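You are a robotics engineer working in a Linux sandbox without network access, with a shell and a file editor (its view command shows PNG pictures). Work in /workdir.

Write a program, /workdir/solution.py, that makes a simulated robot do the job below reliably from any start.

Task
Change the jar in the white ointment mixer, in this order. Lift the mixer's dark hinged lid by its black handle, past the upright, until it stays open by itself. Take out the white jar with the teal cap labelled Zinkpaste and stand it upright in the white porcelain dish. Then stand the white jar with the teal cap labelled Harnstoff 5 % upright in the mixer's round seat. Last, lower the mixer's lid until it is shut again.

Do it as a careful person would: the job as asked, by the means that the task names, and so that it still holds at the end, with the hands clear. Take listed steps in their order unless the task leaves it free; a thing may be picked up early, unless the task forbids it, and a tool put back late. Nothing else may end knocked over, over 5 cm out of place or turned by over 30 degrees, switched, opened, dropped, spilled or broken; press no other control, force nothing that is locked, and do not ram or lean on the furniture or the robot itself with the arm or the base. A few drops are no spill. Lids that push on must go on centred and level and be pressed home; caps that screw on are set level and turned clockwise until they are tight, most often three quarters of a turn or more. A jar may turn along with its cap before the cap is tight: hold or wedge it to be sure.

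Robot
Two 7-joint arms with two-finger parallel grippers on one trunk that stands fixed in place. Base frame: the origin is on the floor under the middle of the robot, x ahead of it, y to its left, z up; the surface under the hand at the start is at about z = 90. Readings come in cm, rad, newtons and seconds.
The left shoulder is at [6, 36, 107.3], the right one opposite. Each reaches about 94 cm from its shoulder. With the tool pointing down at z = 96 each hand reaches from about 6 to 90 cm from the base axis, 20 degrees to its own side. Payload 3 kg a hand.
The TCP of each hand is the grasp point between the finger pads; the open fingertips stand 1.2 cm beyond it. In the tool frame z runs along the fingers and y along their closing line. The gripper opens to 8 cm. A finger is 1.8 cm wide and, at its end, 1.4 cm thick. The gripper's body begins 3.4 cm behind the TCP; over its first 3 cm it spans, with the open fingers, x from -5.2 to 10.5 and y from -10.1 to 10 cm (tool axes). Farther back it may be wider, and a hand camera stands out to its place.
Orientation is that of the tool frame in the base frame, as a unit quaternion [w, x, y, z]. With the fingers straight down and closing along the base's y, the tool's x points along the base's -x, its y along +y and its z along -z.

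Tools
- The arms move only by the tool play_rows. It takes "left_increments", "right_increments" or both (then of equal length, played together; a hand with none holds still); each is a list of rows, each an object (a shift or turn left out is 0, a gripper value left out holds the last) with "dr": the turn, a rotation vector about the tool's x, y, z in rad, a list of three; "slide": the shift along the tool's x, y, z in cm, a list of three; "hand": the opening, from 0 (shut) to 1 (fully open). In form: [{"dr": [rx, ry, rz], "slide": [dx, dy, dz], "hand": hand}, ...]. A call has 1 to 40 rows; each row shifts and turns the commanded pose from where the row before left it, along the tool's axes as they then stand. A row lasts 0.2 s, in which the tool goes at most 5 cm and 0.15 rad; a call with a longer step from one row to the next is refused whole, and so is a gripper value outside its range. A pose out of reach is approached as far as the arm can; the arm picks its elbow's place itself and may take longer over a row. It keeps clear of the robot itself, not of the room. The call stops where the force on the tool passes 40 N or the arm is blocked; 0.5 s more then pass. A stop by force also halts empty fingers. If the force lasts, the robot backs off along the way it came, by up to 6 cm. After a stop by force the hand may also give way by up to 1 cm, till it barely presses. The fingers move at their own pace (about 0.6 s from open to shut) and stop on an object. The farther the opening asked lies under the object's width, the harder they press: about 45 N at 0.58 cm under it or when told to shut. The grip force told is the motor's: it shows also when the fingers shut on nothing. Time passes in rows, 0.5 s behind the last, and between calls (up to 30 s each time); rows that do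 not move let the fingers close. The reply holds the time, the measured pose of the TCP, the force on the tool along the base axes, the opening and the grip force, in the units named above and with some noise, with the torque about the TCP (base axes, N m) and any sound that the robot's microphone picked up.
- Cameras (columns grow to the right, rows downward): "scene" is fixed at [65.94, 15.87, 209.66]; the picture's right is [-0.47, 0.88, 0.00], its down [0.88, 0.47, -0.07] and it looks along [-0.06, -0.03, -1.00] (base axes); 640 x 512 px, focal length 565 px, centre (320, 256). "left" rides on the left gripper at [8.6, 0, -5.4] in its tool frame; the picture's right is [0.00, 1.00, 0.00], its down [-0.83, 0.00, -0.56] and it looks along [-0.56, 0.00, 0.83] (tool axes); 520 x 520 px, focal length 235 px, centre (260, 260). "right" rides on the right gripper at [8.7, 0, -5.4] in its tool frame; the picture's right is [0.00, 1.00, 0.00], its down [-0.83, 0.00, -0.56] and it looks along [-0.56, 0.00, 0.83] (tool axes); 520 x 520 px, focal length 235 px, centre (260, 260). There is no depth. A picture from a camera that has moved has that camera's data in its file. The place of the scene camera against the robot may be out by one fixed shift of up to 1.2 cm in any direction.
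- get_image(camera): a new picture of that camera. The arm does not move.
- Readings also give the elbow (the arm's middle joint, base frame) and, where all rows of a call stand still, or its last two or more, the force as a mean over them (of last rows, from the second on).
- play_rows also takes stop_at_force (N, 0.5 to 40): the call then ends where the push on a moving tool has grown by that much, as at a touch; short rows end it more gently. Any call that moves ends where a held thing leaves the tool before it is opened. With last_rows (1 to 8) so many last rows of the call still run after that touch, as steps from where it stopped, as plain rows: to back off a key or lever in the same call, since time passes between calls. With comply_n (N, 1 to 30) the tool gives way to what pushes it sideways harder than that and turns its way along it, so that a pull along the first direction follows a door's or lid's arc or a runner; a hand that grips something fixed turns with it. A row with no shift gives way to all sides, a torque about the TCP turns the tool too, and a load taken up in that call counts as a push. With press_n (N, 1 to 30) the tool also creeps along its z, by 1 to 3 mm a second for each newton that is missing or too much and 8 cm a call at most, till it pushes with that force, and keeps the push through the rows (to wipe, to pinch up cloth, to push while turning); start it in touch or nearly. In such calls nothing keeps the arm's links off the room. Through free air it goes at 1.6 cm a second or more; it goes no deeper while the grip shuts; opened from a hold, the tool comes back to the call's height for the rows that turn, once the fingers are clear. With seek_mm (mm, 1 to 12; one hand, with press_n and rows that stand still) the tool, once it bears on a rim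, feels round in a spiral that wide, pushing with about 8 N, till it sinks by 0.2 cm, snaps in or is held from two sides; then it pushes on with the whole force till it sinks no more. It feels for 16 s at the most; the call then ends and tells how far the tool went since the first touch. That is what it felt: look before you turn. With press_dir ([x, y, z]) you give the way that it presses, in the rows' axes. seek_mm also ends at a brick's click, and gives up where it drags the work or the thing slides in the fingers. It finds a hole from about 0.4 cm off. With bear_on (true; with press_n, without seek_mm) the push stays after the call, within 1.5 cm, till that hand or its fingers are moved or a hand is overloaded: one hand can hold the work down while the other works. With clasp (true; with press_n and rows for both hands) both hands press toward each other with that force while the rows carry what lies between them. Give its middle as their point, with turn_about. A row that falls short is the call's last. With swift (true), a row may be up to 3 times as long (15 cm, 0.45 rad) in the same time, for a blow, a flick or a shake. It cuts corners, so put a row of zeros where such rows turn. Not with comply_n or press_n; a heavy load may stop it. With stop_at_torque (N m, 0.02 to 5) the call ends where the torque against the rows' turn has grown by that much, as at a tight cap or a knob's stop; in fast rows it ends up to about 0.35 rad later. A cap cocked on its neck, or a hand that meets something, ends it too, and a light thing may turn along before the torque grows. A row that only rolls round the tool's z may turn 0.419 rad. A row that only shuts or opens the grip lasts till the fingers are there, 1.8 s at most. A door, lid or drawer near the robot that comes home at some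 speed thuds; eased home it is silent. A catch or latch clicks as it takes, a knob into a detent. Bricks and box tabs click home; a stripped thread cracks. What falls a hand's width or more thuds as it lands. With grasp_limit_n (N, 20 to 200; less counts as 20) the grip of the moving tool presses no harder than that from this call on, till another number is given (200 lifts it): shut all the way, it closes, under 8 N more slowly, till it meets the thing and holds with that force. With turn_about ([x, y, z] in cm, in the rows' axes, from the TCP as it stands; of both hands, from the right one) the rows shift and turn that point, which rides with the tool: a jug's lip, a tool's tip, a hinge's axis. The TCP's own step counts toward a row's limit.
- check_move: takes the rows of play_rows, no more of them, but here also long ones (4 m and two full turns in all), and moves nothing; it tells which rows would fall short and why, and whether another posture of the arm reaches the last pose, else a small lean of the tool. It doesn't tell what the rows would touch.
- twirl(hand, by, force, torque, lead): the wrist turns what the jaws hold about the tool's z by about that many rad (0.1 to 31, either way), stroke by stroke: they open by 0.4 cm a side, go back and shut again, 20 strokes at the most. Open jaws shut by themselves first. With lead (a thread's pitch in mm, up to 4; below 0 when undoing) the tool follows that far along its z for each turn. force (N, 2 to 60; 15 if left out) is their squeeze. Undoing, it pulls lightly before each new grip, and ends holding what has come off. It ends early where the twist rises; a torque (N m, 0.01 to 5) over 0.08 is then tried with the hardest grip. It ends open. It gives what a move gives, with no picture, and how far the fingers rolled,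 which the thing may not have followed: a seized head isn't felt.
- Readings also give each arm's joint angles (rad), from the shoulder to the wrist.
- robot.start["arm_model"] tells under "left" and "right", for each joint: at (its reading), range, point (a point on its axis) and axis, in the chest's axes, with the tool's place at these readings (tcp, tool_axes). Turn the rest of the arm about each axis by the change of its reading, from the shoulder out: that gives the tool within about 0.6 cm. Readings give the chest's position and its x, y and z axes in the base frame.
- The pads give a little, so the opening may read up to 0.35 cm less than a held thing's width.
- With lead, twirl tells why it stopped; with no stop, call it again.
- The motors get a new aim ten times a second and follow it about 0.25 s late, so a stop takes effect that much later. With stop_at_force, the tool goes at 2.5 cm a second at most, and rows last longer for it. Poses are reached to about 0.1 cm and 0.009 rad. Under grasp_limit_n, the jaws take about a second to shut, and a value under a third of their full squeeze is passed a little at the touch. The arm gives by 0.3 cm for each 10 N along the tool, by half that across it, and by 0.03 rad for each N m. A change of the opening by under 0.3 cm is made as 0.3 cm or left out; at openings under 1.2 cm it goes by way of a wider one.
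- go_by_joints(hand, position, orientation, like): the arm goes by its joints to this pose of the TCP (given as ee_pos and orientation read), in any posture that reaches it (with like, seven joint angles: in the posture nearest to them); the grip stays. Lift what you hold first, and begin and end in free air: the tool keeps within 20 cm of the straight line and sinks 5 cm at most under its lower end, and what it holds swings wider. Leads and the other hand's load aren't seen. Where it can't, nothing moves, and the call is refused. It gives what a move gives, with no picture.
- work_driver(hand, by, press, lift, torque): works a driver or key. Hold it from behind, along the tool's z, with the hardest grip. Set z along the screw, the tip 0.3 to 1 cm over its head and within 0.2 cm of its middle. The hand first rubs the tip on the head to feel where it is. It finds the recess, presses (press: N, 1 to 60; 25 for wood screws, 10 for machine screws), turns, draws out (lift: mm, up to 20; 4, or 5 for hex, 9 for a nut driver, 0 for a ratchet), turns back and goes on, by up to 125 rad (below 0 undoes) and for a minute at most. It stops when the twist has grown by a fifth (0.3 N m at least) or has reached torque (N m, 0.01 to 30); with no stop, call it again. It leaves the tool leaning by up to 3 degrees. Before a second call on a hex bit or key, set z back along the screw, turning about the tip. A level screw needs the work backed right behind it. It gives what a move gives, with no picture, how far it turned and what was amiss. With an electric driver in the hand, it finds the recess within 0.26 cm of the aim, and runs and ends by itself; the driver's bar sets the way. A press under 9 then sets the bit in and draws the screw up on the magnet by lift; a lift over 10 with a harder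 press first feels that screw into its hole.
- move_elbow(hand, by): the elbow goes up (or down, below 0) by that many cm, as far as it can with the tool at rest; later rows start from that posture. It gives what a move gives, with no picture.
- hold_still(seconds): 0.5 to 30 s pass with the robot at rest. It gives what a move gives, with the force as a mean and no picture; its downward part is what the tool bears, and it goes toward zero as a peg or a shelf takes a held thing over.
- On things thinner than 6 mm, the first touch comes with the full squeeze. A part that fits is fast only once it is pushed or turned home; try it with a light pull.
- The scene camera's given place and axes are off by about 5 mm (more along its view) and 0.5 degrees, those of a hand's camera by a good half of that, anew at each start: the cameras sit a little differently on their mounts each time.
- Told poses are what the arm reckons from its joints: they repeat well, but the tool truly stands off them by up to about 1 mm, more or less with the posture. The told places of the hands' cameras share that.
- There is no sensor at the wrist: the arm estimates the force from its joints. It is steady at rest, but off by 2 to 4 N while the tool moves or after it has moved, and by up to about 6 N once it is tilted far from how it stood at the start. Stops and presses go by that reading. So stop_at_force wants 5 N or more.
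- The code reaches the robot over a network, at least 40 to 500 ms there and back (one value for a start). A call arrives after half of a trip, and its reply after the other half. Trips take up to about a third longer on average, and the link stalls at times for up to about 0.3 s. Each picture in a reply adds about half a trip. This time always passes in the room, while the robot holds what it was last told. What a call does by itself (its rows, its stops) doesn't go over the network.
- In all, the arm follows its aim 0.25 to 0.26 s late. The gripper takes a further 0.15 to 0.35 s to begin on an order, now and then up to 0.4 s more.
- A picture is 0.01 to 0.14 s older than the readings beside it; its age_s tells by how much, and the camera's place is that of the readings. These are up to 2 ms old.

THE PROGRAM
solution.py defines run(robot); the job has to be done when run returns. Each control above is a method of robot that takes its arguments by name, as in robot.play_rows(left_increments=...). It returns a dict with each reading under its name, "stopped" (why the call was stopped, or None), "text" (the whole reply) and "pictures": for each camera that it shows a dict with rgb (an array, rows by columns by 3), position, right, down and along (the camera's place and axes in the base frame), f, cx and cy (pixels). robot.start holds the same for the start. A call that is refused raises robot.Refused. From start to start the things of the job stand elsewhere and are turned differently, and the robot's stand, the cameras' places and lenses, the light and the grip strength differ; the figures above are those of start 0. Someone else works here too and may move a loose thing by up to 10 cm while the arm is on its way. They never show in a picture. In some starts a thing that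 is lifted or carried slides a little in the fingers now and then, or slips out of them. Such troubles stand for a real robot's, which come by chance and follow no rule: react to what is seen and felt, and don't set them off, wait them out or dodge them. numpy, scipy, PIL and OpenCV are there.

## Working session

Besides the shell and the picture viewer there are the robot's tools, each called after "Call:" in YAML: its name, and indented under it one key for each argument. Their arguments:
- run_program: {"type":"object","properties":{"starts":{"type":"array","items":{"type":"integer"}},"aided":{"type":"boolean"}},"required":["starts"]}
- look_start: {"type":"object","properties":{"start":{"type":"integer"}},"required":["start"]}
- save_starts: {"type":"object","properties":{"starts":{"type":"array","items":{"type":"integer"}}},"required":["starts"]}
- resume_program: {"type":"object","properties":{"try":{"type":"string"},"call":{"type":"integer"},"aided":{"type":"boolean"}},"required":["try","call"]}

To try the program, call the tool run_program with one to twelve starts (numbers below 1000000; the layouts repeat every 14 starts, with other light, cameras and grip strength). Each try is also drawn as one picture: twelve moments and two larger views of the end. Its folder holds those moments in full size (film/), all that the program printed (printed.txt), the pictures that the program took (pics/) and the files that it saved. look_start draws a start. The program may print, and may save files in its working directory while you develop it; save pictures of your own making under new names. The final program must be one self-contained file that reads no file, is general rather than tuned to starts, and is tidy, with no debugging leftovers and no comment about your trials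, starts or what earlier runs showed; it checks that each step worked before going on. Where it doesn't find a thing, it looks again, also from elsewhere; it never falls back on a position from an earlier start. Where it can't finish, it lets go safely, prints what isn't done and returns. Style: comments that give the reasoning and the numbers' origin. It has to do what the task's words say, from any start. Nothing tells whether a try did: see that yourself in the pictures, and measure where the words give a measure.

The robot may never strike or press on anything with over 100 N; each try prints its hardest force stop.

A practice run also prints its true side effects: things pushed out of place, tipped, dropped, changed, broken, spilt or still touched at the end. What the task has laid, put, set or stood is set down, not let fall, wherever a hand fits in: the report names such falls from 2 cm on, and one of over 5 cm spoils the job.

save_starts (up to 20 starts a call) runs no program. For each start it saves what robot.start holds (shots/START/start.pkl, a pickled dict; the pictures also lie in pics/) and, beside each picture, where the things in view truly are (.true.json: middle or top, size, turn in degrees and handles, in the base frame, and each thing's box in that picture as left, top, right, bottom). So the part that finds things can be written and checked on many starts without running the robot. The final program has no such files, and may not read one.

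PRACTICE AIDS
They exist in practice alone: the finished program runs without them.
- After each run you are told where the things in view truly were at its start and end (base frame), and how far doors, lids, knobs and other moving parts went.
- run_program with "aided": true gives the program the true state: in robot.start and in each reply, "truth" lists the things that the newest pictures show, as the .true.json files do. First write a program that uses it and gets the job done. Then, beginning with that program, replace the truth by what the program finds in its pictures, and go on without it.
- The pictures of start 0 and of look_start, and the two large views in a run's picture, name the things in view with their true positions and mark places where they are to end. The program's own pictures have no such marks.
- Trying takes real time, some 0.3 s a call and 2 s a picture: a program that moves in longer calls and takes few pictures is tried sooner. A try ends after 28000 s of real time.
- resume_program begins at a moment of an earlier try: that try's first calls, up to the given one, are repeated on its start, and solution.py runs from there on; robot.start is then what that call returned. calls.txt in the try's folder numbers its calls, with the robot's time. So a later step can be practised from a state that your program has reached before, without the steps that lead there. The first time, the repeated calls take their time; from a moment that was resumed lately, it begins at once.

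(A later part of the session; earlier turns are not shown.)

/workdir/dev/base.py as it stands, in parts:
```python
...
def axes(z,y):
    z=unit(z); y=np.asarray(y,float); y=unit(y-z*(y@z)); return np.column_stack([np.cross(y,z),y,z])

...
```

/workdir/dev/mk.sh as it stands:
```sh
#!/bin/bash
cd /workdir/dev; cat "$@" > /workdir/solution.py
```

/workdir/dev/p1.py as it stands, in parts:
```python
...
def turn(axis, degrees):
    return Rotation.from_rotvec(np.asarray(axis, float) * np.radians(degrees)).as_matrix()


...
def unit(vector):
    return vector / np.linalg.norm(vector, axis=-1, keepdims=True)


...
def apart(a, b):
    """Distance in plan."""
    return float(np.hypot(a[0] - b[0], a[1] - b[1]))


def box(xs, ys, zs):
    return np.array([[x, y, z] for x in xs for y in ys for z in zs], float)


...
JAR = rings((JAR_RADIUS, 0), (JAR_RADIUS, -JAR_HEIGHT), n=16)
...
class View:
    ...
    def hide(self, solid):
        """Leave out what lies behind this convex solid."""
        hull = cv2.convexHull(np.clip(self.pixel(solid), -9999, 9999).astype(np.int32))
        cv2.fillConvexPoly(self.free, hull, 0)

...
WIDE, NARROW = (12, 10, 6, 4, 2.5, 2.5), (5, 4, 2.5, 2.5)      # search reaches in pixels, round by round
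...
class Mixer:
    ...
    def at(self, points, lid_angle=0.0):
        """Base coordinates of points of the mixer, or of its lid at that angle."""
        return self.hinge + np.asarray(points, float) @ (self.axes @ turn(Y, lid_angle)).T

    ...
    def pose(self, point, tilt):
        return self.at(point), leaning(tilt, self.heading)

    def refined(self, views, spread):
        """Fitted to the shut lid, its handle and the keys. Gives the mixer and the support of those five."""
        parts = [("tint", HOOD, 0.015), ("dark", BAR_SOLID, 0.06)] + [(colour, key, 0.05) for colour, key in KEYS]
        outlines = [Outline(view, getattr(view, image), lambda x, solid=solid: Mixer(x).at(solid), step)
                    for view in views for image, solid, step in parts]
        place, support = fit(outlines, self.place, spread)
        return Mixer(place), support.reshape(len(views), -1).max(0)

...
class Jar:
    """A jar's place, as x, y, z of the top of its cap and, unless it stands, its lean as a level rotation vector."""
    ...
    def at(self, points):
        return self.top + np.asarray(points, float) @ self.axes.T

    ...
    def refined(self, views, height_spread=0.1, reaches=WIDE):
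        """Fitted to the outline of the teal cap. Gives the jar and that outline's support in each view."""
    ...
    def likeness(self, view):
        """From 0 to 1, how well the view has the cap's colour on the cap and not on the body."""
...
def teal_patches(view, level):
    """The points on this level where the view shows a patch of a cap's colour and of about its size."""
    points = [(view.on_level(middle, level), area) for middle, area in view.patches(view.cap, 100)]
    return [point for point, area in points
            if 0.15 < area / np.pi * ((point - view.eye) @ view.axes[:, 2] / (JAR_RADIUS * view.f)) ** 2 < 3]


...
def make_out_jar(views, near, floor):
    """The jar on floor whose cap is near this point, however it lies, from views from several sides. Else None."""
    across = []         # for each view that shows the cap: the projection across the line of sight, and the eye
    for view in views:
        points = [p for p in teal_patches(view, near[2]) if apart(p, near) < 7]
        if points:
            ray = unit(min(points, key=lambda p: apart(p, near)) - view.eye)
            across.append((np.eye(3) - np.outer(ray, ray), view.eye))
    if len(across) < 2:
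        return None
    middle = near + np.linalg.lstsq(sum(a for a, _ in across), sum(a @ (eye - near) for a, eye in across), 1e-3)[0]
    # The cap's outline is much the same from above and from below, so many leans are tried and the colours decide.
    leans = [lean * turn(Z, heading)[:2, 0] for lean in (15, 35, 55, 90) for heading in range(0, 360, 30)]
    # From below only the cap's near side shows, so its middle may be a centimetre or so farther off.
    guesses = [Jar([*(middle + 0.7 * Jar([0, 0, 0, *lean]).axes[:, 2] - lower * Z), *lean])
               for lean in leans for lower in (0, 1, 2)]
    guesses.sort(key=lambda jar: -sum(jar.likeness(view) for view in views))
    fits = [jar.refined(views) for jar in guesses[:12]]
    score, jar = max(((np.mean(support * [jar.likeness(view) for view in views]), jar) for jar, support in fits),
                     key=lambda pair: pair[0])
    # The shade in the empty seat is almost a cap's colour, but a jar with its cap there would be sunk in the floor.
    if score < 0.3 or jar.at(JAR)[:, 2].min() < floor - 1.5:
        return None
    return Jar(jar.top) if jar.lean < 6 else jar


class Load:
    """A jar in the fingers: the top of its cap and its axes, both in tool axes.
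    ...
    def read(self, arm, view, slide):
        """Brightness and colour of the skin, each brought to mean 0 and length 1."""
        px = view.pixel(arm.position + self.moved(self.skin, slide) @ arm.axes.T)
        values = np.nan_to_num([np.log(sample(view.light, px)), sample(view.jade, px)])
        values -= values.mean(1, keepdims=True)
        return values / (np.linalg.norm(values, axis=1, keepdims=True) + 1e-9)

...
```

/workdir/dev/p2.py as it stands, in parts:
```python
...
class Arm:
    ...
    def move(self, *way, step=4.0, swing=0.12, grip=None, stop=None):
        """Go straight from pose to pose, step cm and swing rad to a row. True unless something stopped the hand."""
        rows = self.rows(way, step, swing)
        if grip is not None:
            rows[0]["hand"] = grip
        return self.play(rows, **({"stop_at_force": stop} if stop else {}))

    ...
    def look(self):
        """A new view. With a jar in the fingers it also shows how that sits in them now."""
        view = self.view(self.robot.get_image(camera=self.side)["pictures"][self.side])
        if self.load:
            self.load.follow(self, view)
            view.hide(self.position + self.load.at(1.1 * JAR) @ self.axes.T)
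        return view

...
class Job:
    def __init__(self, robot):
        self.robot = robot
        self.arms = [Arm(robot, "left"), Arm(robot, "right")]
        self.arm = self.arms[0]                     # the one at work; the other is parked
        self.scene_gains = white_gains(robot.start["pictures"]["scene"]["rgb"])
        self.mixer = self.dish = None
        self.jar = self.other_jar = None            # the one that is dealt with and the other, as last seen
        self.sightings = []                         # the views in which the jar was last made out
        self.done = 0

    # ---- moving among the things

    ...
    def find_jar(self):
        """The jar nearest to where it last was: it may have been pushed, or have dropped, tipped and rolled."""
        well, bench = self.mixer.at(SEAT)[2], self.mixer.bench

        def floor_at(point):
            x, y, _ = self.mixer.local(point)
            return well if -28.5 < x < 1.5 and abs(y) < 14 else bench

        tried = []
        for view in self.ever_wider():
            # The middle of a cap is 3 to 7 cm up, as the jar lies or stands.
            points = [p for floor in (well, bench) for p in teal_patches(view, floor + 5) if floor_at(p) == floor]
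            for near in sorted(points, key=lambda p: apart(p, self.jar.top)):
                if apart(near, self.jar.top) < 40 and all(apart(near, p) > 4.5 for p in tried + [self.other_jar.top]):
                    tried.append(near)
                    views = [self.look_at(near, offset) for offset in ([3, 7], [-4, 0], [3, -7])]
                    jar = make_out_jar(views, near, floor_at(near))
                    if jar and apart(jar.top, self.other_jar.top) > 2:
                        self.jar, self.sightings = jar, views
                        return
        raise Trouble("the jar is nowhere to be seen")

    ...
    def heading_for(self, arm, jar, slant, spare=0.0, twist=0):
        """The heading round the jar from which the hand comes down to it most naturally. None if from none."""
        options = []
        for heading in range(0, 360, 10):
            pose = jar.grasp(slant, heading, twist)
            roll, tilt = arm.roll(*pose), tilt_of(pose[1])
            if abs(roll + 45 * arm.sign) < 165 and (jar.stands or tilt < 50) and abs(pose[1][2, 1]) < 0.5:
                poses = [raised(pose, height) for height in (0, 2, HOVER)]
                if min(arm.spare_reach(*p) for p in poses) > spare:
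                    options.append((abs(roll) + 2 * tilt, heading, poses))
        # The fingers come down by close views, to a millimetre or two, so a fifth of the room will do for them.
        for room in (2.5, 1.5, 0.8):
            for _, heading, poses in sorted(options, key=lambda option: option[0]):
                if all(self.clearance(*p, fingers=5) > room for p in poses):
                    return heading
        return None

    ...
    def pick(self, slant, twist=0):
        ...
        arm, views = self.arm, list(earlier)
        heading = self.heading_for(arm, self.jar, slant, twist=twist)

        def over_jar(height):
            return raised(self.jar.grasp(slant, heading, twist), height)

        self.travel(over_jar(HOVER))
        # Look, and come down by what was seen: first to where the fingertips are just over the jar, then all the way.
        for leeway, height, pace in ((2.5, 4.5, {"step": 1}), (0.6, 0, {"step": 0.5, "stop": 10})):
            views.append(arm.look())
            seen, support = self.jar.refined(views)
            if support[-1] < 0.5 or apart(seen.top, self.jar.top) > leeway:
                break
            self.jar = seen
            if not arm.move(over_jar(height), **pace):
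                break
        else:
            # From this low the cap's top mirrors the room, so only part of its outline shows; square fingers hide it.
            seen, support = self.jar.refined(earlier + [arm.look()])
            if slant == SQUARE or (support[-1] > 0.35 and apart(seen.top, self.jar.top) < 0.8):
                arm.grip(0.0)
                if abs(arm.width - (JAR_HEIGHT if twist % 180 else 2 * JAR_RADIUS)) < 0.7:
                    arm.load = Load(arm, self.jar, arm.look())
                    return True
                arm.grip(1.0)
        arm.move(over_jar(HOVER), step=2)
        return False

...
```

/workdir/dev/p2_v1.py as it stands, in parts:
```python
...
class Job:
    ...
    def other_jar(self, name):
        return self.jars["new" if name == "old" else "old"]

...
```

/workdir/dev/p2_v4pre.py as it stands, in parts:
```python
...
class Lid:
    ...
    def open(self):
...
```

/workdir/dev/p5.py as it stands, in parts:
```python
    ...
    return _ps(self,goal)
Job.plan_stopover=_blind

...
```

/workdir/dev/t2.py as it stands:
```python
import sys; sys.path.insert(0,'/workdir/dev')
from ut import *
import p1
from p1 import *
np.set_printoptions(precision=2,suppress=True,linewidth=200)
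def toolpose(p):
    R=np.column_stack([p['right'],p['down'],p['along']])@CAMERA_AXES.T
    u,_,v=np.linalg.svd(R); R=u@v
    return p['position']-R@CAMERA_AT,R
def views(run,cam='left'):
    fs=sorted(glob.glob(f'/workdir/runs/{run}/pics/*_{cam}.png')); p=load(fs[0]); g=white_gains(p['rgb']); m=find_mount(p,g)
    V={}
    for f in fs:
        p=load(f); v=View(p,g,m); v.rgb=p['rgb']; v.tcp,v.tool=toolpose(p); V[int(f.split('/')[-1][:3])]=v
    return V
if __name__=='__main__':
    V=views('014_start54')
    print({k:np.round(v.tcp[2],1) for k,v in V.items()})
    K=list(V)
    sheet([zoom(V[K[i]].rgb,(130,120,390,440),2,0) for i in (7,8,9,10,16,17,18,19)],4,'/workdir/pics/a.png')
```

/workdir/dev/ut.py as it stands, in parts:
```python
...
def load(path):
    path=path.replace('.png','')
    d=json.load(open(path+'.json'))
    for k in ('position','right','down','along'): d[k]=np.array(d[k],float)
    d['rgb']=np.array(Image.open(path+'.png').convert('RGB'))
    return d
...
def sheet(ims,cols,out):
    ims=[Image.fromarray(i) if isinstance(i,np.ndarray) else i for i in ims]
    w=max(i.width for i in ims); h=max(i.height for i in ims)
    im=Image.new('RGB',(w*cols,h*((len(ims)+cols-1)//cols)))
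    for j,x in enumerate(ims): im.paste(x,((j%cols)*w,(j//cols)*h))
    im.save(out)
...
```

```bash
cd /workdir/dev; cat > t20.py <<'E'
from t2 import *
def hidefingers(v,width=8.0):
    finger = np.vstack([box([-1.1, 1.1], [-0.1, 1.6], [1.4]), box([-1.2, 1.2], [-0.1, 2.9], [-3.6])])
    solids = [(finger + Y * width / 2) * [1, side, 1] for side in (-1, 1)]
    solids.append(box([-2, 2.4], [-10, 10], [-3.3, -8]))
    for s in solids: v.hide(v.tcp+s@v.tool.T)
    return v
if __name__=='__main__':
    V=views('041_start8'); vs=[hidefingers(V[k]) for k in (44,46,49)]
    near=np.array([70.35,28.1,106.71])
    print([v.tcp for v in V.values()][11:16])
    print([teal_patches(v,near[2]) for v in vs])
    j=make_out_jar(vs,near,101.71); print(j and j.place)
    sheet([v.rgb for v in vs]+[np.dstack([(v.cap*255*v.free).astype(np.uint8)]*3) for v in vs],3,'/workdir/pics/a.png')
E
python t20.py
```

```text
[array([ 73.03,  30.49, 123.63]), array([ 74.12,  34.72, 116.68]), array([ 66.41,  28.66, 116.7 ]), array([ 72.44,  20.74, 116.68]), array([ 54.71,  17.07, 105.  ])]
[[array([ 68.72,  27.99, 106.71])], [array([ 68.13,  28.49, 106.71])], [array([ 68.78,  30.41, 106.71])]]
None
```

View /workdir/pics/a.png

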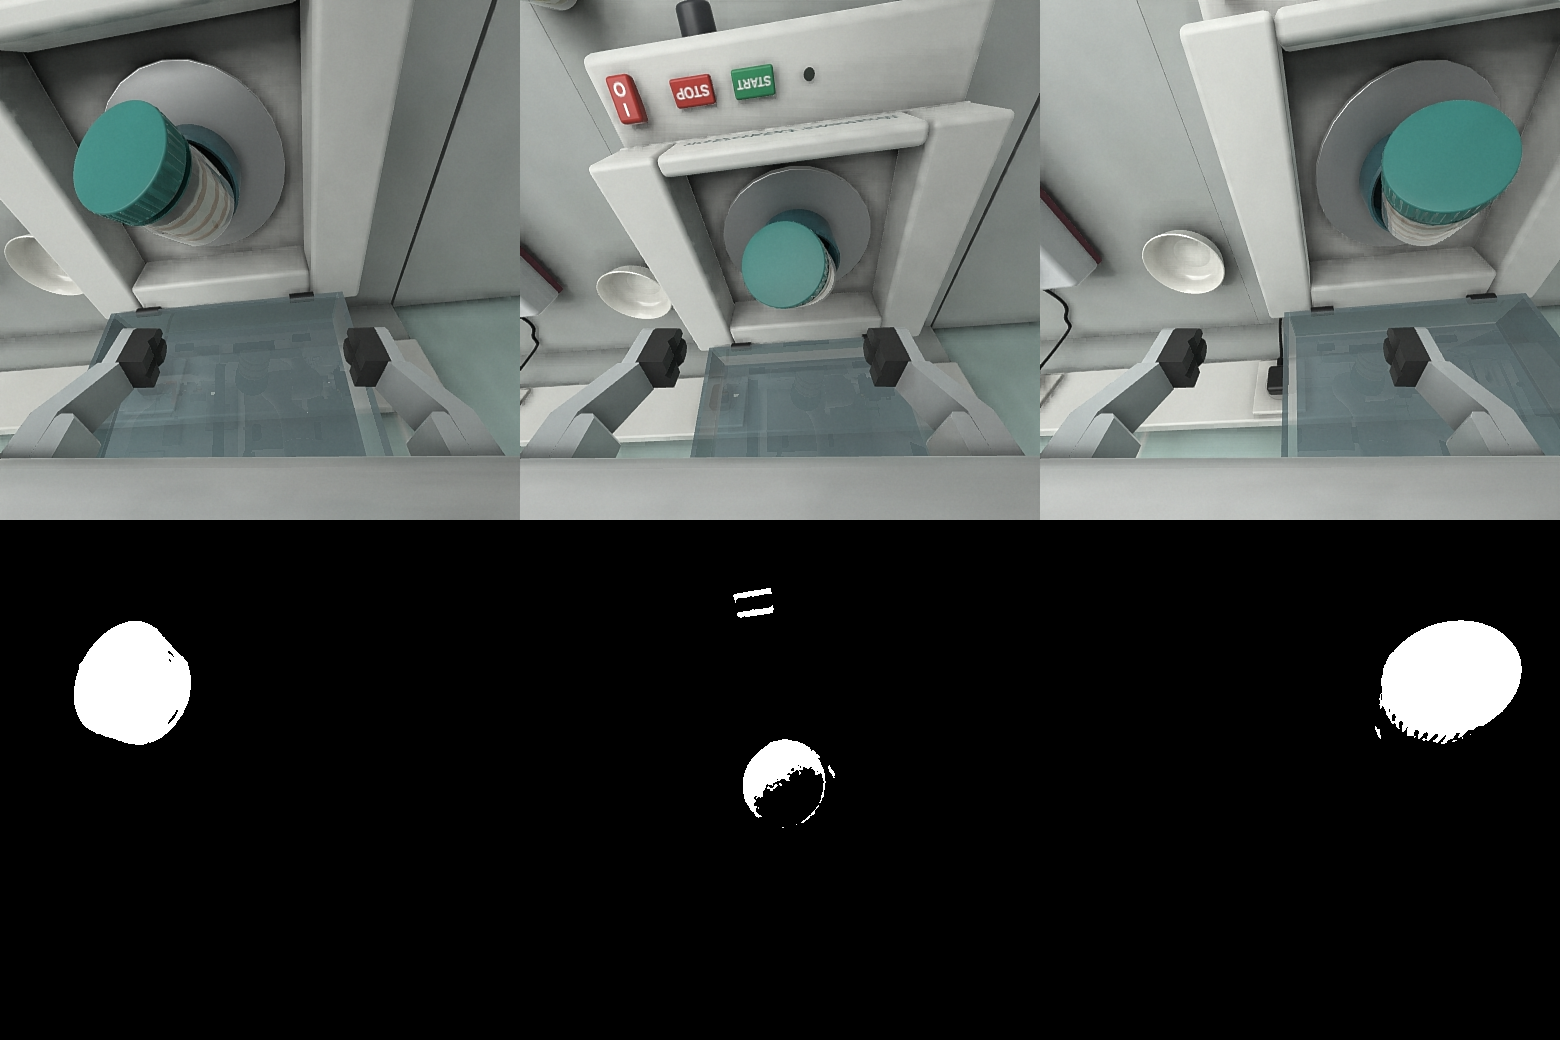

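```bash
cd /workdir/dev; cat > t21.py <<'E'
from t20 import *
V=views('041_start8'); vs=[hidefingers(V[k]) for k in (44,46,49)]
near=np.array([70.35,28.1,106.71])
v=vs[1]
for px in [(262,235),(262,260),(265,285),(270,295),(265,215),(305,235)]:
    print(px,v.jade[px[1],px[0]],v.teal[px[1],px[0]],v.light[px[1],px[0]])
v=vs[0]
for px in [(120,160),(170,200),(220,155),(225,165),(250,380)]:
    print(px,v.jade[px[1],px[0]],v.teal[px[1],px[0]],v.light[px[1],px[0]])
across=[]
for view in vs:
    points = [p for p in teal_patches(view, near[2]) if apart(p, near) < 7]
    ray = unit(min(points, key=lambda p: apart(p, near)) - view.eye)
    across.append((np.eye(3) - np.outer(ray, ray), view.eye))
middle = near + np.linalg.lstsq(sum(a for a, _ in across), sum(a @ (eye - near) for a, eye in across), 1e-3)[0]
print(middle)
leans = [lean * turn(Z, heading)[:2, 0] for lean in (15, 35, 55, 90) for heading in range(0, 360, 30)]
guesses = [Jar([*(middle + 0.7 * Jar([0, 0, 0, *lean]).axes[:, 2] - lower * Z), *lean]) for lean in leans for lower in (0, 1, 2)]
guesses.sort(key=lambda jar: -sum(jar.likeness(view) for view in vs))
for g in guesses[:12]:
    j,s=g.refined(vs); print(g.place,j.place,s,np.array([j.likeness(v) for v in vs]),j.at(JAR)[:,2].min())
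E
python t21.py
```

```text
(262, 235) 0.41105956 0.3668559 0.83331555
(262, 260) 0.36562738 0.32120132 0.87360257
(265, 285) 0.31995836 0.27937576 0.86756045
(270, 295) 0.3025021 0.2643351 0.85674596
(265, 215) 0.28798705 0.3736839 0.43018264
(305, 235) 0.22580661 0.3046688 0.44085878
(120, 160) 0.5804761 0.52023584 0.9613979
(170, 200) 0.29627097 0.2593767 0.47517094
(220, 155) 0.26962522 0.32333225 0.556366
(225, 165) 0.2534763 0.31100088 0.39955118
(250, 380) 0.07175028 0.10962842 0.8497191
[ 67.9   28.96 108.28]
[ 68.48  28.96 106.68   0.    55.  ] [ 69.11  29.02 107.15  -9.12  41.54] [0.13 0.16 0.3 ] [0.96 0.76 0.95] 99.62219366966366
[ 68.4   29.25 107.68 -27.5   47.63] [ 68.62  29.21 108.66 -28.91  16.9 ] [0.33 0.37 0.17] [0.95 0.44 0.95] 100.74754285844006
[ 68.4   29.25 106.68 -27.5   47.63] [ 68.65  29.31 107.12 -35.32  33.39] [0.06 0.38 0.13] [0.9  0.73 0.96] 99.90577579576839
[ 68.48  28.96 107.68   0.    55.  ] [ 68.9   28.81 108.63   0.8   37.97] [0.23 0.16 0.26] [0.95 0.49 0.98] 100.85708298149851
[ 68.19  29.46 106.68 -47.63  27.5 ] [ 68.71  29.24 108.13 -36.97  18.31] [0.36 0.38 0.13] [0.93 0.53 0.97] 100.51176278633554
[ 68.4   29.25 108.68 -27.5   47.63] [ 68.67  29.16 109.08 -18.78  19.14] [0.24 0.31 0.27] [0.96 0.39 0.98] 101.01855271786725
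[ 68.    29.12 106.96 -12.99   7.5 ] [ 68.43  28.63 108.76  12.86  -1.87] [0.31 0.23 0.17] [0.97 0.49 0.96] 100.75599261037674
[ 68.19  29.46 107.68 -47.63  27.5 ] [ 68.61  29.3  108.54 -36.71  12.18] [0.32 0.38 0.23] [0.95 0.46 0.97] 100.80208687079316
[ 68.11  29.31 107.85 -30.31  17.5 ] [ 68.61  29.32 108.61 -34.31  10.62] [0.24 0.43 0.23] [0.96 0.44 0.97] 100.76995926043368
[ 68.25  29.16 107.85 -17.5   30.31] [ 68.61  29.3  108.59 -34.15  13.12] [0.32 0.42 0.22] [0.95 0.45 0.96] 100.76697718919898
[ 68.4   28.67 106.68  27.5   47.63] [ 68.5   28.36 107.81  22.54  25.6 ] [0.29 0.14 0.05] [0.92 0.64 0.9 ] 99.90383562504813
[ 67.9   29.36 107.85 -35.     0.  ] [ 68.59  29.32 108.79 -32.2    5.65] [0.27 0.4  0.32] [0.96 0.39 0.98] 100.86779982027946
```

```bash
cd /workdir/dev; cat > t22.py <<'E'
from t20 import *
import re,os,time
def cases():
    out=[]
    for d in sorted(glob.glob('/workdir/runs/0[3-9]*')):
        if not os.path.exists(d+'/log.txt') or not glob.glob(d+'/pics/*png'): continue
        L=open(d+'/log.txt').read().split('\n')
        if not any(l.startswith('make_out') for l in L): continue
        V=list(views(os.path.basename(d)).items()); at=0
        for i,l in enumerate(L):
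            if l.startswith('make_out'):
                n=[float(x) for x in re.findall(r'-?\d+\.?\d*',l)]
                last=L[i-1]
                if ' l [' not in last: continue
                p=np.array([float(x) for x in re.findall(r'-?\d+\.?\d*',last.split('[')[1].split(']')[0])])
                k=next((k for k in range(at,len(V)) if np.linalg.norm(V[k][1].tcp-p)<0.2),None)
                if k is None: continue
                at=k+1
                out.append((os.path.basename(d)+':%d'%V[k][0],[hidefingers(V[j][1]) for j in (k-2,k-1,k)],np.array(n[:3]),n[3],np.array(n[4:])))
    return out
if __name__=='__main__':
    C=cases(); keep=[]
    for c in C:
        if c[0].startswith('041_start8') and len([k for k in keep if k[0].startswith('041_start8')])>3: continue
        keep.append(c); print(c[0],c[2],c[3],c[4])
    pickle.dump(keep,open('/tmp/cases.pkl','wb'))
E
python t22.py; ls -la /tmp/cases.pkl; nproc
```

```text
037_start26:77 [49.35 -1.53 94.86] 89.86 [ 48.67  -2.02  92.82   9.31 -89.52]
037_start26:94 [49.3  -0.99 94.86] 89.86 [ 48.66  -2.04  92.82   9.69 -89.48]
037_start26:120 [47.59 -7.59 94.86] 89.86 [ 47.61  -8.21  92.78   4.01 -89.91]
037_start26:135 [47.97 -6.09 94.86] 89.86 [ 47.17  -7.87  92.79  -1.57 -89.99]
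037_start26:160 [45.11 -8.57 94.86] 89.86 [ 44.97  -8.71  92.81  -0.87 -90.  ]
037_start26:174 [45.31 -7.81 94.86] 89.86 [ 44.41  -9.39  92.81  -5.67 -89.82]
037_start26:206 [63.36  3.17 94.86] 89.86 [63.29  3.42 97.42  0.    0.  ]
037_start7:77 [50.39 48.81 94.96] 89.96 [ 49.72  48.62  92.96  18.33 -88.11]
037_start7:92 [ 69.16  21.79 106.66] 101.66 []
037_start7:100 [50.85 48.67 94.96] 89.96 [ 49.71  48.61  92.95  17.84 -88.21]
037_start94:88 [60.7  56.86 95.  ] 90.0 [ 61.51  57.26  92.97 -75.73  48.63]
037_start94:101 [60.02 57.31 95.  ] 90.0 [ 61.5   57.27  92.97 -75.51  48.98]
037_start94:134 [59.83  7.89 95.  ] 90.0 [58.58  7.95 97.53  0.    0.  ]
039_start26:75 [53.73 -2.93 94.87] 89.87 [ 53.43  -3.62  92.91  81.89 -37.33]
039_start26:102 [54.05  8.65 94.87] 89.87 [ 54.78   9.75  92.8  -28.2   85.47]
039_start7:72 [49.08 21.4  94.97] 89.97 [ 49.85  22.17  92.92 -89.9    4.19]
039_start7:100 [54.84 -9.94 94.97] 89.97 [ 55.26 -11.07  92.97  24.93  86.48]
039_start7:134 [50.4  54.93 94.97] 89.97 [ 50.15  53.5   92.96  33.03 -83.72]
039_start7:166 [54.18 -9.91 94.97] 89.97 [53.23 -9.   97.52  0.    0.  ]
039_start94:87 [61.47 56.57 95.  ] 90.0 [ 62.37  56.86  92.96 -71.62  54.51]
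039_start94:119 [54.63 14.36 95.  ] 90.0 [54.83 13.75 92.99 71.55 54.6 ]
039_start94:152 [55.71 54.75 95.  ] 90.0 [ 54.88  55.25  92.94  32.42 -83.96]
039_start94:184 [59.76  8.02 95.  ] 90.0 [58.52  8.1  97.54  0.    0.  ]
040_start12:76 [51.93 -2.89 94.98] 89.98 [ 51.87  -3.79  92.94  68.74 -58.09]
040_start12:103 [53.32 10.17 94.98] 89.98 [ 53.89  10.69  93.01 -59.31  67.69]
040_start12:130 [61.02  1.61 94.98] 89.98 [ 60.44   1.94  92.93 -48.77 -75.64]
040_start12:161 [53.25  0.14 94.98] 89.98 [53.23 -0.03 97.49  0.    0.  ]
040_start12:219 [52.83 -1.56 94.98] 89.98 [52.57 -0.64 97.49  0.    0.  ]
040_start26:76 [53.68 -2.21 94.87] 89.87 [ 53.32  -2.89  92.86  52.25 -73.28]
040_start26:100 [52.68 -0.79 94.87] 89.87 [ 52.03  -1.11  92.85  50.93 -74.21]
040_start26:133 [53.26 58.81 94.87] 89.87 [52.99 58.7  97.44  0.    0.  ]
040_start5:76 [56.01 57.86 94.99] 89.99 [ 56.59  58.59  92.92 -89.58   8.68]
040_start5:107 [51.43 14.32 94.99] 89.99 [51.01 13.4  92.9  80.45 40.35]
040_start5:139 [49.88  4.21 94.99] 89.99 [ 50.22   5.99  92.91 -49.19 -75.37]
040_start5:170 [52.73 57.11 94.99] 89.99 [52.58 56.86 97.47  0.    0.  ]
041_start13:51 [ 74.88  27.56 106.71] 101.71 [ 74.31  27.85 109.3  -34.58  33.79]
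041_start13:84 [ 49.66 -11.1   95.01] 90.01 [ 49.89 -10.49  92.92  30.55 -84.66]
041_start13:119 [52.48 55.09 95.01] 90.01 [52.34 54.98 97.5   0.    0.  ]
041_start13:158 [47.5   7.25 95.01] 90.01 [48.08  5.96 97.5   0.    0.  ]
041_start13:182 [ 71.45  24.58 106.71] 101.71 []
041_start13:189 [ 63.12  28.04 106.71] 101.71 [ 62.13  28.2  108.97 -13.99 -50.76]
041_start13:221 [54.21  3.36 95.01] 90.01 [53.33  2.96 97.49  0.    0.  ]
041_start3:51 [ 73.96  27.98 106.79] 101.79 [ 73.47  28.15 109.52 -36.86  23.09]
041_start3:81 [90.81 -2.94 95.09] 90.09 [91.65 -2.88 93.04 -9.59 89.49]
041_start8:49 [ 70.35  28.1  106.71] 101.71 []
041_start8:57 [48.67 12.4  95.01] 90.01 [48.02 10.96 97.53  0.    0.  ]
041_start8:88 [57.52 -8.54 95.01] 90.01 [ 57.75  -7.12  92.95 -44.81 -78.05]
041_start8:108 [57.31 -7.21 95.01] 90.01 [ 57.78  -7.13  92.94 -44.58 -78.19]
-rw-r--r-- 1 agent agent 1557644665 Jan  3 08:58 /tmp/cases.pkl
2
```

```bash
cd /workdir/dev; cat > t23.py <<'E'
from t20 import *
import time
C=pickle.load(open('/tmp/cases.pkl','rb'))
def mo(views,near,floor,lowers,reaches,n=12):
    across = []
    for view in views:
        points = [p for p in teal_patches(view, near[2]) if apart(p, near) < 7]
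        if points:
            ray = unit(min(points, key=lambda p: apart(p, near)) - view.eye)
            across.append((np.eye(3) - np.outer(ray, ray), view.eye))
    if len(across) < 2: return -1,None
    middle = near + np.linalg.lstsq(sum(a for a, _ in across), sum(a @ (eye - near) for a, eye in across), 1e-3)[0]
    leans = [lean * turn(Z, heading)[:2, 0] for lean in (15, 35, 55, 90) for heading in range(0, 360, 30)]
    guesses = [Jar([*(middle + 0.7 * Jar([0, 0, 0, *lean]).axes[:, 2] - lower * Z), *lean]) for lean in leans for lower in lowers]
    guesses.sort(key=lambda jar: -sum(jar.likeness(view) for view in views))
    fits = [jar.refined(views,reaches=reaches) for jar in guesses[:n]]
    sc=[np.mean(support * [jar.likeness(view) for view in views]) for jar,support in fits]
    k=int(np.argmax(sc))
    return sc[k],fits[k][0],sum(s>0.9*sc[k] for s in sc)
BIG=(30,24,18,12,10,6,4,2.5,2.5)
for name,vs,near,floor,res in C:
    o=[]
    for mask,lowers,reaches in ((0,(0,1,2),WIDE),(0,(0,1,2),BIG),(1,(0,1,2),WIDE),(1,(0,1,2),BIG)):
        for v in vs:
            v.cap=(v.jade>0.37)&(v.teal>0.3)
            if mask: v.cap|=(v.jade*v.light>0.22)&(v.jade>0.27)&(v.teal>0.24)
        r=mo(vs,near,floor,lowers,reaches)
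        if r[1] is None: o.append('none'); continue
        j=r[1]
        o.append('%.2f n%2d '%(r[0],r[2])+('d%.2f/%2.0f'%(np.linalg.norm(j.top-res[:3]),np.linalg.norm(j.place[3:]-res[3:])) if len(res) else '%s low%.1f'%(j.place.round(1),j.at(JAR)[:,2].min()-floor)))
    print(name.replace('_start','/').ljust(11),' | '.join(o),flush=True)
E
time python t23.py
```

```text
037/26:77   0.97 n 5 d0.01/ 0 | 0.97 n 5 d0.01/ 0 | 0.98 n 5 d0.01/ 0 | 0.98 n 5 d0.01/ 0
037/26:94   0.97 n 5 d0.00/ 0 | 0.97 n 5 d0.00/ 0 | 0.98 n 5 d0.00/ 0 | 0.98 n 5 d0.00/ 0
037/26:120  0.98 n 6 d0.01/ 0 | 0.97 n 6 d0.01/ 0 | 0.97 n 6 d0.01/ 0 | 0.97 n 6 d0.01/ 0
037/26:135  0.94 n 5 d0.00/ 0 | 0.95 n 5 d0.00/ 0 | 0.97 n 5 d0.01/ 0 | 0.97 n 5 d0.00/ 0
037/26:160  0.97 n 4 d0.01/ 0 | 0.97 n 4 d0.01/ 0 | 0.98 n 5 d0.01/ 0 | 0.98 n 5 d0.00/ 0
037/26:174  0.98 n 5 d0.00/ 0 | 0.98 n 5 d0.00/ 0 | 0.98 n 5 d0.00/ 0 | 0.98 n 5 d0.00/ 0
037/26:206  0.98 n 7 d0.00/ 1 | 0.98 n 8 d0.01/ 1 | 0.98 n 7 d0.00/ 1 | 0.98 n 8 d0.00/ 1
037/7:77    0.96 n 4 d0.01/ 0 | 0.96 n 4 d0.01/ 0 | 0.98 n 4 d0.01/ 0 | 0.99 n 4 d0.01/ 0
037/7:92    0.25 n 7 [ 71.4  24.9 106.   -2.1  11.3] low-3.6 | 0.38 n 1 [ 74.   24.1 102.8  28.5  85.4] low-1.9 | 0.25 n 7 [ 71.4  24.9 106.   -2.1  11.3] low-3.6 | 0.38 n 1 [ 74.   24.1 102.8  28.5  85.4] low-1.9
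037/7:100   0.95 n 4 d0.00/ 0 | 0.95 n 4 d0.00/ 0 | 0.99 n 4 d0.00/ 0 | 0.99 n 4 d0.00/ 0
037/94:88   0.95 n 4 d0.00/ 0 | 0.95 n 4 d0.00/ 0 | 0.95 n 4 d0.00/ 0 | 0.95 n 4 d0.00/ 0
037/94:101  0.94 n 4 d0.01/ 0 | 0.95 n 4 d0.01/ 0 | 0.95 n 4 d0.01/ 0 | 0.95 n 4 d0.01/ 0
037/94:134  0.97 n 7 d0.01/ 1 | 0.98 n 9 d0.00/ 1 | 0.97 n 7 d0.00/ 1 | 0.97 n 9 d0.00/ 1
039/26:75   0.89 n 7 d0.01/ 0 | 0.90 n 6 d0.00/ 0 | 0.96 n 5 d0.00/ 0 | 0.96 n 5 d0.00/ 0
039/26:102  0.94 n 5 d0.00/ 0 | 0.95 n 5 d0.01/ 1 | 0.94 n 5 d0.01/ 0 | 0.94 n 5 d0.00/ 0
039/7:72    0.77 n 4 d0.01/ 0 | 0.77 n 4 d0.00/ 0 | 0.78 n 4 d0.00/ 0 | 0.78 n 4 d0.01/ 0
039/7:100   0.94 n 4 d0.01/ 0 | 0.94 n 4 d0.01/ 0 | 0.94 n 4 d0.01/ 0 | 0.94 n 4 d0.01/ 0
039/7:134   0.98 n 5 d0.01/ 0 | 0.98 n 5 d0.01/ 0 | 0.99 n 5 d0.01/ 0 | 0.99 n 5 d0.01/ 0
039/7:166   0.88 n 6 d0.00/ 1 | 0.89 n 7 d0.00/ 1 | 0.92 n 8 d0.01/ 1 | 0.92 n10 d0.01/ 1
039/94:87   0.94 n 5 d0.01/ 0 | 0.94 n 5 d0.01/ 1 | 0.94 n 5 d0.02/ 2 | 0.94 n 5 d0.01/ 0
039/94:119  0.89 n 6 d0.00/ 0 | 0.88 n 6 d0.01/ 0 | 0.91 n 6 d0.00/ 0 | 0.91 n 6 d0.01/ 0
039/94:152  0.98 n 4 d0.00/ 0 | 0.98 n 4 d0.01/ 0 | 0.99 n 5 d0.00/ 0 | 0.99 n 5 d0.02/ 0
039/94:184  0.98 n 7 d0.00/ 2 | 0.98 n 8 d0.01/ 1 | 0.99 n 7 d0.01/ 1 | 0.99 n 8 d0.01/ 1
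040/12:76   0.93 n 5 d0.01/ 0 | 0.93 n 5 d0.01/ 0 | 0.97 n 5 d0.01/ 0 | 0.97 n 5 d0.01/ 0
040/12:103  0.77 n 2 d0.01/ 0 | 0.75 n 4 d0.01/ 0 | 0.77 n 2 d0.01/ 0 | 0.77 n 4 d0.01/ 0
040/12:130  0.94 n 5 d0.01/ 0 | 0.94 n 5 d0.01/ 0 | 0.98 n 5 d0.01/ 0 | 0.97 n 5 d0.01/ 0
040/12:161  0.98 n 8 d0.00/ 2 | 0.98 n10 d0.01/ 2 | 0.99 n 8 d0.01/ 2 | 0.99 n10 d0.01/ 2
040/12:219  0.97 n 9 d0.01/ 1 | 0.97 n10 d0.00/ 1 | 0.98 n 8 d0.01/ 1 | 0.98 n10 d0.01/ 1
040/26:76   0.88 n 4 d0.01/ 0 | 0.88 n 4 d0.01/ 0 | 0.91 n 5 d0.01/ 0 | 0.91 n 5 d0.01/ 0
040/26:100  0.87 n 5 d0.00/ 0 | 0.87 n 5 d0.00/ 0 | 0.94 n 6 d0.00/ 0 | 0.94 n 6 d0.00/ 0
040/26:133  0.98 n 9 d0.00/ 1 | 0.99 n10 d0.00/ 1 | 0.99 n 9 d0.00/ 1 | 0.99 n10 d0.00/ 1
040/5:76    0.82 n 4 d0.01/ 0 | 0.78 n 1 d0.01/ 1 | 0.83 n 4 d0.01/ 0 | 0.57 n 4 d0.35/13
040/5:107   0.92 n 4 d0.00/ 0 | 0.92 n 4 d0.00/ 0 | 0.93 n 4 d0.00/ 0 | 0.93 n 4 d0.00/ 0
040/5:139   0.86 n 4 d0.01/ 0 | 0.86 n 4 d0.00/ 0 | 0.94 n 5 d0.00/ 0 | 0.94 n 5 d0.00/ 0
040/5:170   0.99 n 8 d0.00/ 0 | 0.99 n10 d0.00/ 0 | 0.99 n 8 d0.00/ 0 | 0.99 n10 d0.00/ 0
041/13:51   0.65 n 4 d0.01/ 0 | 0.65 n 4 d0.01/ 0 | 0.67 n 4 d0.01/ 0 | 0.67 n 3 d0.01/ 0
041/13:84   0.94 n 5 d0.01/ 0 | 0.95 n 5 d0.00/ 0 | 0.97 n 5 d0.00/ 0 | 0.97 n 5 d0.00/ 0
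041/13:119  0.99 n 8 d0.01/ 1 | 0.99 n10 d0.00/ 1 | 1.00 n 8 d0.00/ 1 | 1.00 n10 d0.01/ 1
041/13:158  0.99 n 9 d0.00/ 1 | 0.99 n11 d0.01/ 1 | 0.99 n 9 d0.01/ 2 | 0.99 n11 d0.00/ 1
041/13:182  0.19 n 2 [ 71.7  23.6 104.7  82.1  36.9] low-0.0 | 0.22 n 3 [ 74.4  25.1 102.6  -8.9  89.6] low-2.1 | 0.19 n 2 [ 71.7  23.6 104.7  82.1  36.9] low-0.0 | 0.22 n 3 [ 74.4  25.1 102.6  -8.9  89.6] low-2.1
041/13:189  0.82 n 2 d0.01/ 0 | 0.82 n 6 d0.01/ 0 | 0.71 n 3 d0.01/ 0 | 0.71 n 6 d0.02/ 0
041/13:221  0.98 n 8 d0.00/ 1 | 0.98 n11 d0.00/ 1 | 0.99 n 8 d0.01/ 1 | 0.99 n11 d0.01/ 1
041/3:51    0.67 n 3 d0.00/ 0 | 0.68 n 5 d0.01/ 0 | 0.68 n 3 d0.00/ 0 | 0.68 n 6 d0.02/ 0
041/3:81    0.80 n 2 d0.00/ 0 | 0.80 n 2 d0.01/ 0 | 0.82 n 2 d0.01/ 0 | 0.82 n 2 d0.01/ 0
041/8:49    0.24 n 4 [ 68.6  29.3 108.8 -32.2   5.7] low-0.8 | 0.35 n 7 [ 68.1  29.2 109.3 -18.2 -22.9] low-0.4 | 0.84 n 3 [ 67.6  28.8 109.2  14.8 -49.4] low0.5 | 0.86 n 5 [ 67.6  28.7 109.2  14.9 -49.3] low0.5
041/8:57    0.98 n 7 d0.01/ 1 | 0.99 n 9 d0.01/ 1 | 0.97 n 8 d0.01/ 1 | 1.00 n10 d0.01/ 1
041/8:88    0.86 n 4 d0.01/ 0 | 0.86 n 4 d0.01/ 0 | 0.96 n 6 d0.01/ 0 | 0.96 n 6 d0.01/ 0
041/8:108   0.91 n 5 d0.00/ 0 | 0.90 n 5 d0.00/ 0 | 0.96 n 6 d0.00/ 0 | 0.96 n 6 d0.00/ 0
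real	0m51.354s
user	0m50.435s
sys	0m1.283s
```

```bash
cd /workdir/dev; python - <<'E'
s=open('t23.py').read()
s=s.replace('''    guesses = [Jar([*(middle + 0.7 * Jar([0, 0, 0, *lean]).axes[:, 2] - lower * Z), *lean]) for lean in leans for lower in lowers]
    guesses.sort(key=lambda jar: -sum(jar.likeness(view) for view in views))
''','''    guesses = [max((Jar([*(middle + 0.7 * Jar([0, 0, 0, *lean]).axes[:, 2] - lower * Z), *lean]) for lower in lowers),key=lambda jar: sum(jar.likeness(view) for view in views)) for lean in leans]
''').replace('guesses[:n]','guesses').replace('((0,(0,1,2),WIDE),(0,(0,1,2),BIG),(1,(0,1,2),WIDE),(1,(0,1,2),BIG))','((0,(0,1,2),WIDE),(1,(0,1,2),WIDE),(0,(0,),WIDE),(1,(0,),WIDE))')
open('t24.py','w').write(s)
E
time python t24.py | awk '{bad=0; n=split($0,a,"|"); for(i=1;i<=n;i++){ if(a[i] !~ /(0\.[89][0-9]|1\.00) n.* d0\.0[0-4]/) bad=1 } if(bad) print; else ok++} END{print ok" fine"}'
```

```text
037/7:92    0.26 n20 [ 71.3  25.  106.1  -4.9  11. ] low-3.6 | 0.26 n20 [ 71.3  25.  106.1  -4.9  11. ] low-3.6 | 0.26 n21 [ 72.3  24.3 105.   49.6  75.1] low0.4 | 0.26 n21 [ 72.3  24.3 105.   49.6  75.1] low0.4
039/7:72    0.77 n 3 d0.01/ 0 | 0.78 n 3 d0.00/ 0 | 0.77 n 2 d0.01/ 0 | 0.77 n 2 d0.01/ 0
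040/12:103  0.77 n 2 d0.06/ 4 | 0.77 n 2 d0.01/ 0 | 0.76 n 3 d0.03/ 1 | 0.76 n 3 d0.03/ 1
041/13:51   0.65 n 3 d0.01/ 0 | 0.67 n 3 d0.01/ 0 | 0.66 n 4 d0.02/ 0 | 0.67 n 3 d0.01/ 0
041/13:182  0.19 n 2 [ 71.7  23.6 104.7  82.1  36.9] low-0.0 | 0.19 n 2 [ 71.7  23.6 104.7  82.1  36.9] low-0.0 | 0.25 n 1 [ 72.6  23.8 104.4  62.5  64.7] low-0.3 | 0.25 n 1 [ 72.6  23.8 104.4  62.5  64.7] low-0.3
041/13:189  0.82 n 7 d0.01/ 0 | 0.73 n 7 d0.01/ 0 | 0.81 n 7 d0.01/ 0 | 0.73 n 7 d0.01/ 0
041/3:51    0.67 n 3 d0.00/ 0 | 0.68 n 2 d0.00/ 0 | 0.67 n 4 d0.00/ 0 | 0.69 n 3 d0.01/ 0
041/3:81    0.80 n 2 d0.00/ 0 | 0.82 n 2 d0.01/ 0 | 0.80 n 3 d0.08/ 5 | 0.83 n 3 d0.02/ 0
041/8:49    0.73 n 7 [ 67.6  28.7 109.2  14.9 -49.3] low0.5 | 0.84 n 7 [ 67.6  28.8 109.2  14.8 -49.4] low0.5 | 0.73 n 7 [ 67.6  28.7 109.2  14.9 -49.3] low0.5 | 0.84 n 7 [ 67.6  28.8 109.2  14.8 -49.4] low0.5
39 fine
real	1m58.375s
user	1m57.741s
sys	0m0.749s
```

```bash
cd /workdir/dev; python - <<'E'
def sub(f,pairs):
    s=open(f).read()
    for a,b in pairs:
        assert s.count(a)==1,(f,a,s.count(a)); s=s.replace(a,b)
    open(f,'w').write(s)
sub('p1.py',[('''    guesses = [Jar([*(middle + 0.7 * Jar([0, 0, 0, *lean]).axes[:, 2] - lower * Z), *lean])
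               for lean in leans for lower in (0, 1, 2)]
    guesses.sort(key=lambda jar: -sum(jar.likeness(view) for view in views))
    fits = [jar.refined(views) for jar in guesses[:12]]
''','''    guesses = [[Jar([*(middle + 0.7 * Jar([0, 0, 0, *lean]).axes[:, 2] - lower * Z), *lean]) for lower in (0, 1, 2)]
               for lean in leans]
    fits = [max(jars, key=lambda jar: sum(jar.likeness(view) for view in views)).refined(views) for jars in guesses]
'''),('if score < 0.3 or','if score < 0.4 or')])
sub('p2.py',[
('''        self.done = 0

''','''        self.balks = []                             # the poses in which the hand was stopped on its way down to it
        self.done = 0

'''),
('''            for near in sorted(points, key=lambda p: apart(p, self.jar.top)):
                if apart(near, self.jar.top) < 40 and all(apart(near, p) > 4.5 for p in tried + [self.other_jar.top]):
''','''            # The other jar may have been pushed by 10 cm as well, so the cap nearest to its place is left to it.
            other = sorted((p for p in points if apart(p, self.other_jar.top) < 12),
                           key=lambda p: apart(p, self.other_jar.top))[:1]
            for near in sorted(points, key=lambda p: apart(p, self.jar.top)):
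                if apart(near, self.jar.top) < 40 and all(apart(near, p) > 4.5 for p in tried + other):
'''),
('''            if abs(roll + 45 * arm.sign) < 165 and (jar.stands or tilt < 50) and abs(pose[1][2, 1]) < 0.5:
''','''            # A tipped jar may lie against anything, so a hold within 30 degrees of two balked ones is given up.
            balks = sum(apart(p, pose[0]) < 2 and np.trace(axes.T @ pose[1]) > 2.73 for p, axes in self.balks)
            if abs(roll + 45 * arm.sign) < 165 and abs(pose[1][2, 1]) < 0.5 and (jar.stands or tilt < 50 and balks < 2):
'''),
('''        for leeway, height, pace in ((2.5, 4.5, {"step": 1}), (0.6, 0, {"step": 0.5, "stop": 10})):
''','''        for leeway, height in ((2.5, 4.5), (0.6, 0)):
'''),
('''            if not arm.move(over_jar(height), **pace):
                break
''','''            if not arm.move(over_jar(height), step=0.5, stop=10):
                self.balks.append(arm.pose)
                break
'''),
('''                    arm.load = Load(arm, self.jar, arm.look())
''','''                    arm.load, self.balks = Load(arm, self.jar, arm.look()), []
'''),
])
E
awk 'length>120' p1.py p2.py; sed -e "s/^MODES=.*/MODES=['well','seat','moved']/" -e "s/^Job.plan_stopover=_blind//" p5.py > p6.py; ./mk.sh p1.py p2.py p3.py p6.py
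cat > t25.py <<'E'
from t20 import *
import time
C=pickle.load(open('/tmp/cases.pkl','rb')); bad=0; t=time.process_time()
for name,vs,near,floor,res in C:
    j=make_out_jar(vs,near,floor)
    if (j is None)!=(len(res)==0) or j and np.linalg.norm(j.top-res[:3])>0.1: print(name,res,j and j.place)
print((time.process_time()-t)/len(C))
E
python t25.py
```

```text
041_start8:49 [] [ 67.59  28.75 109.21  14.88 -49.34]
0.6350992209166666
```

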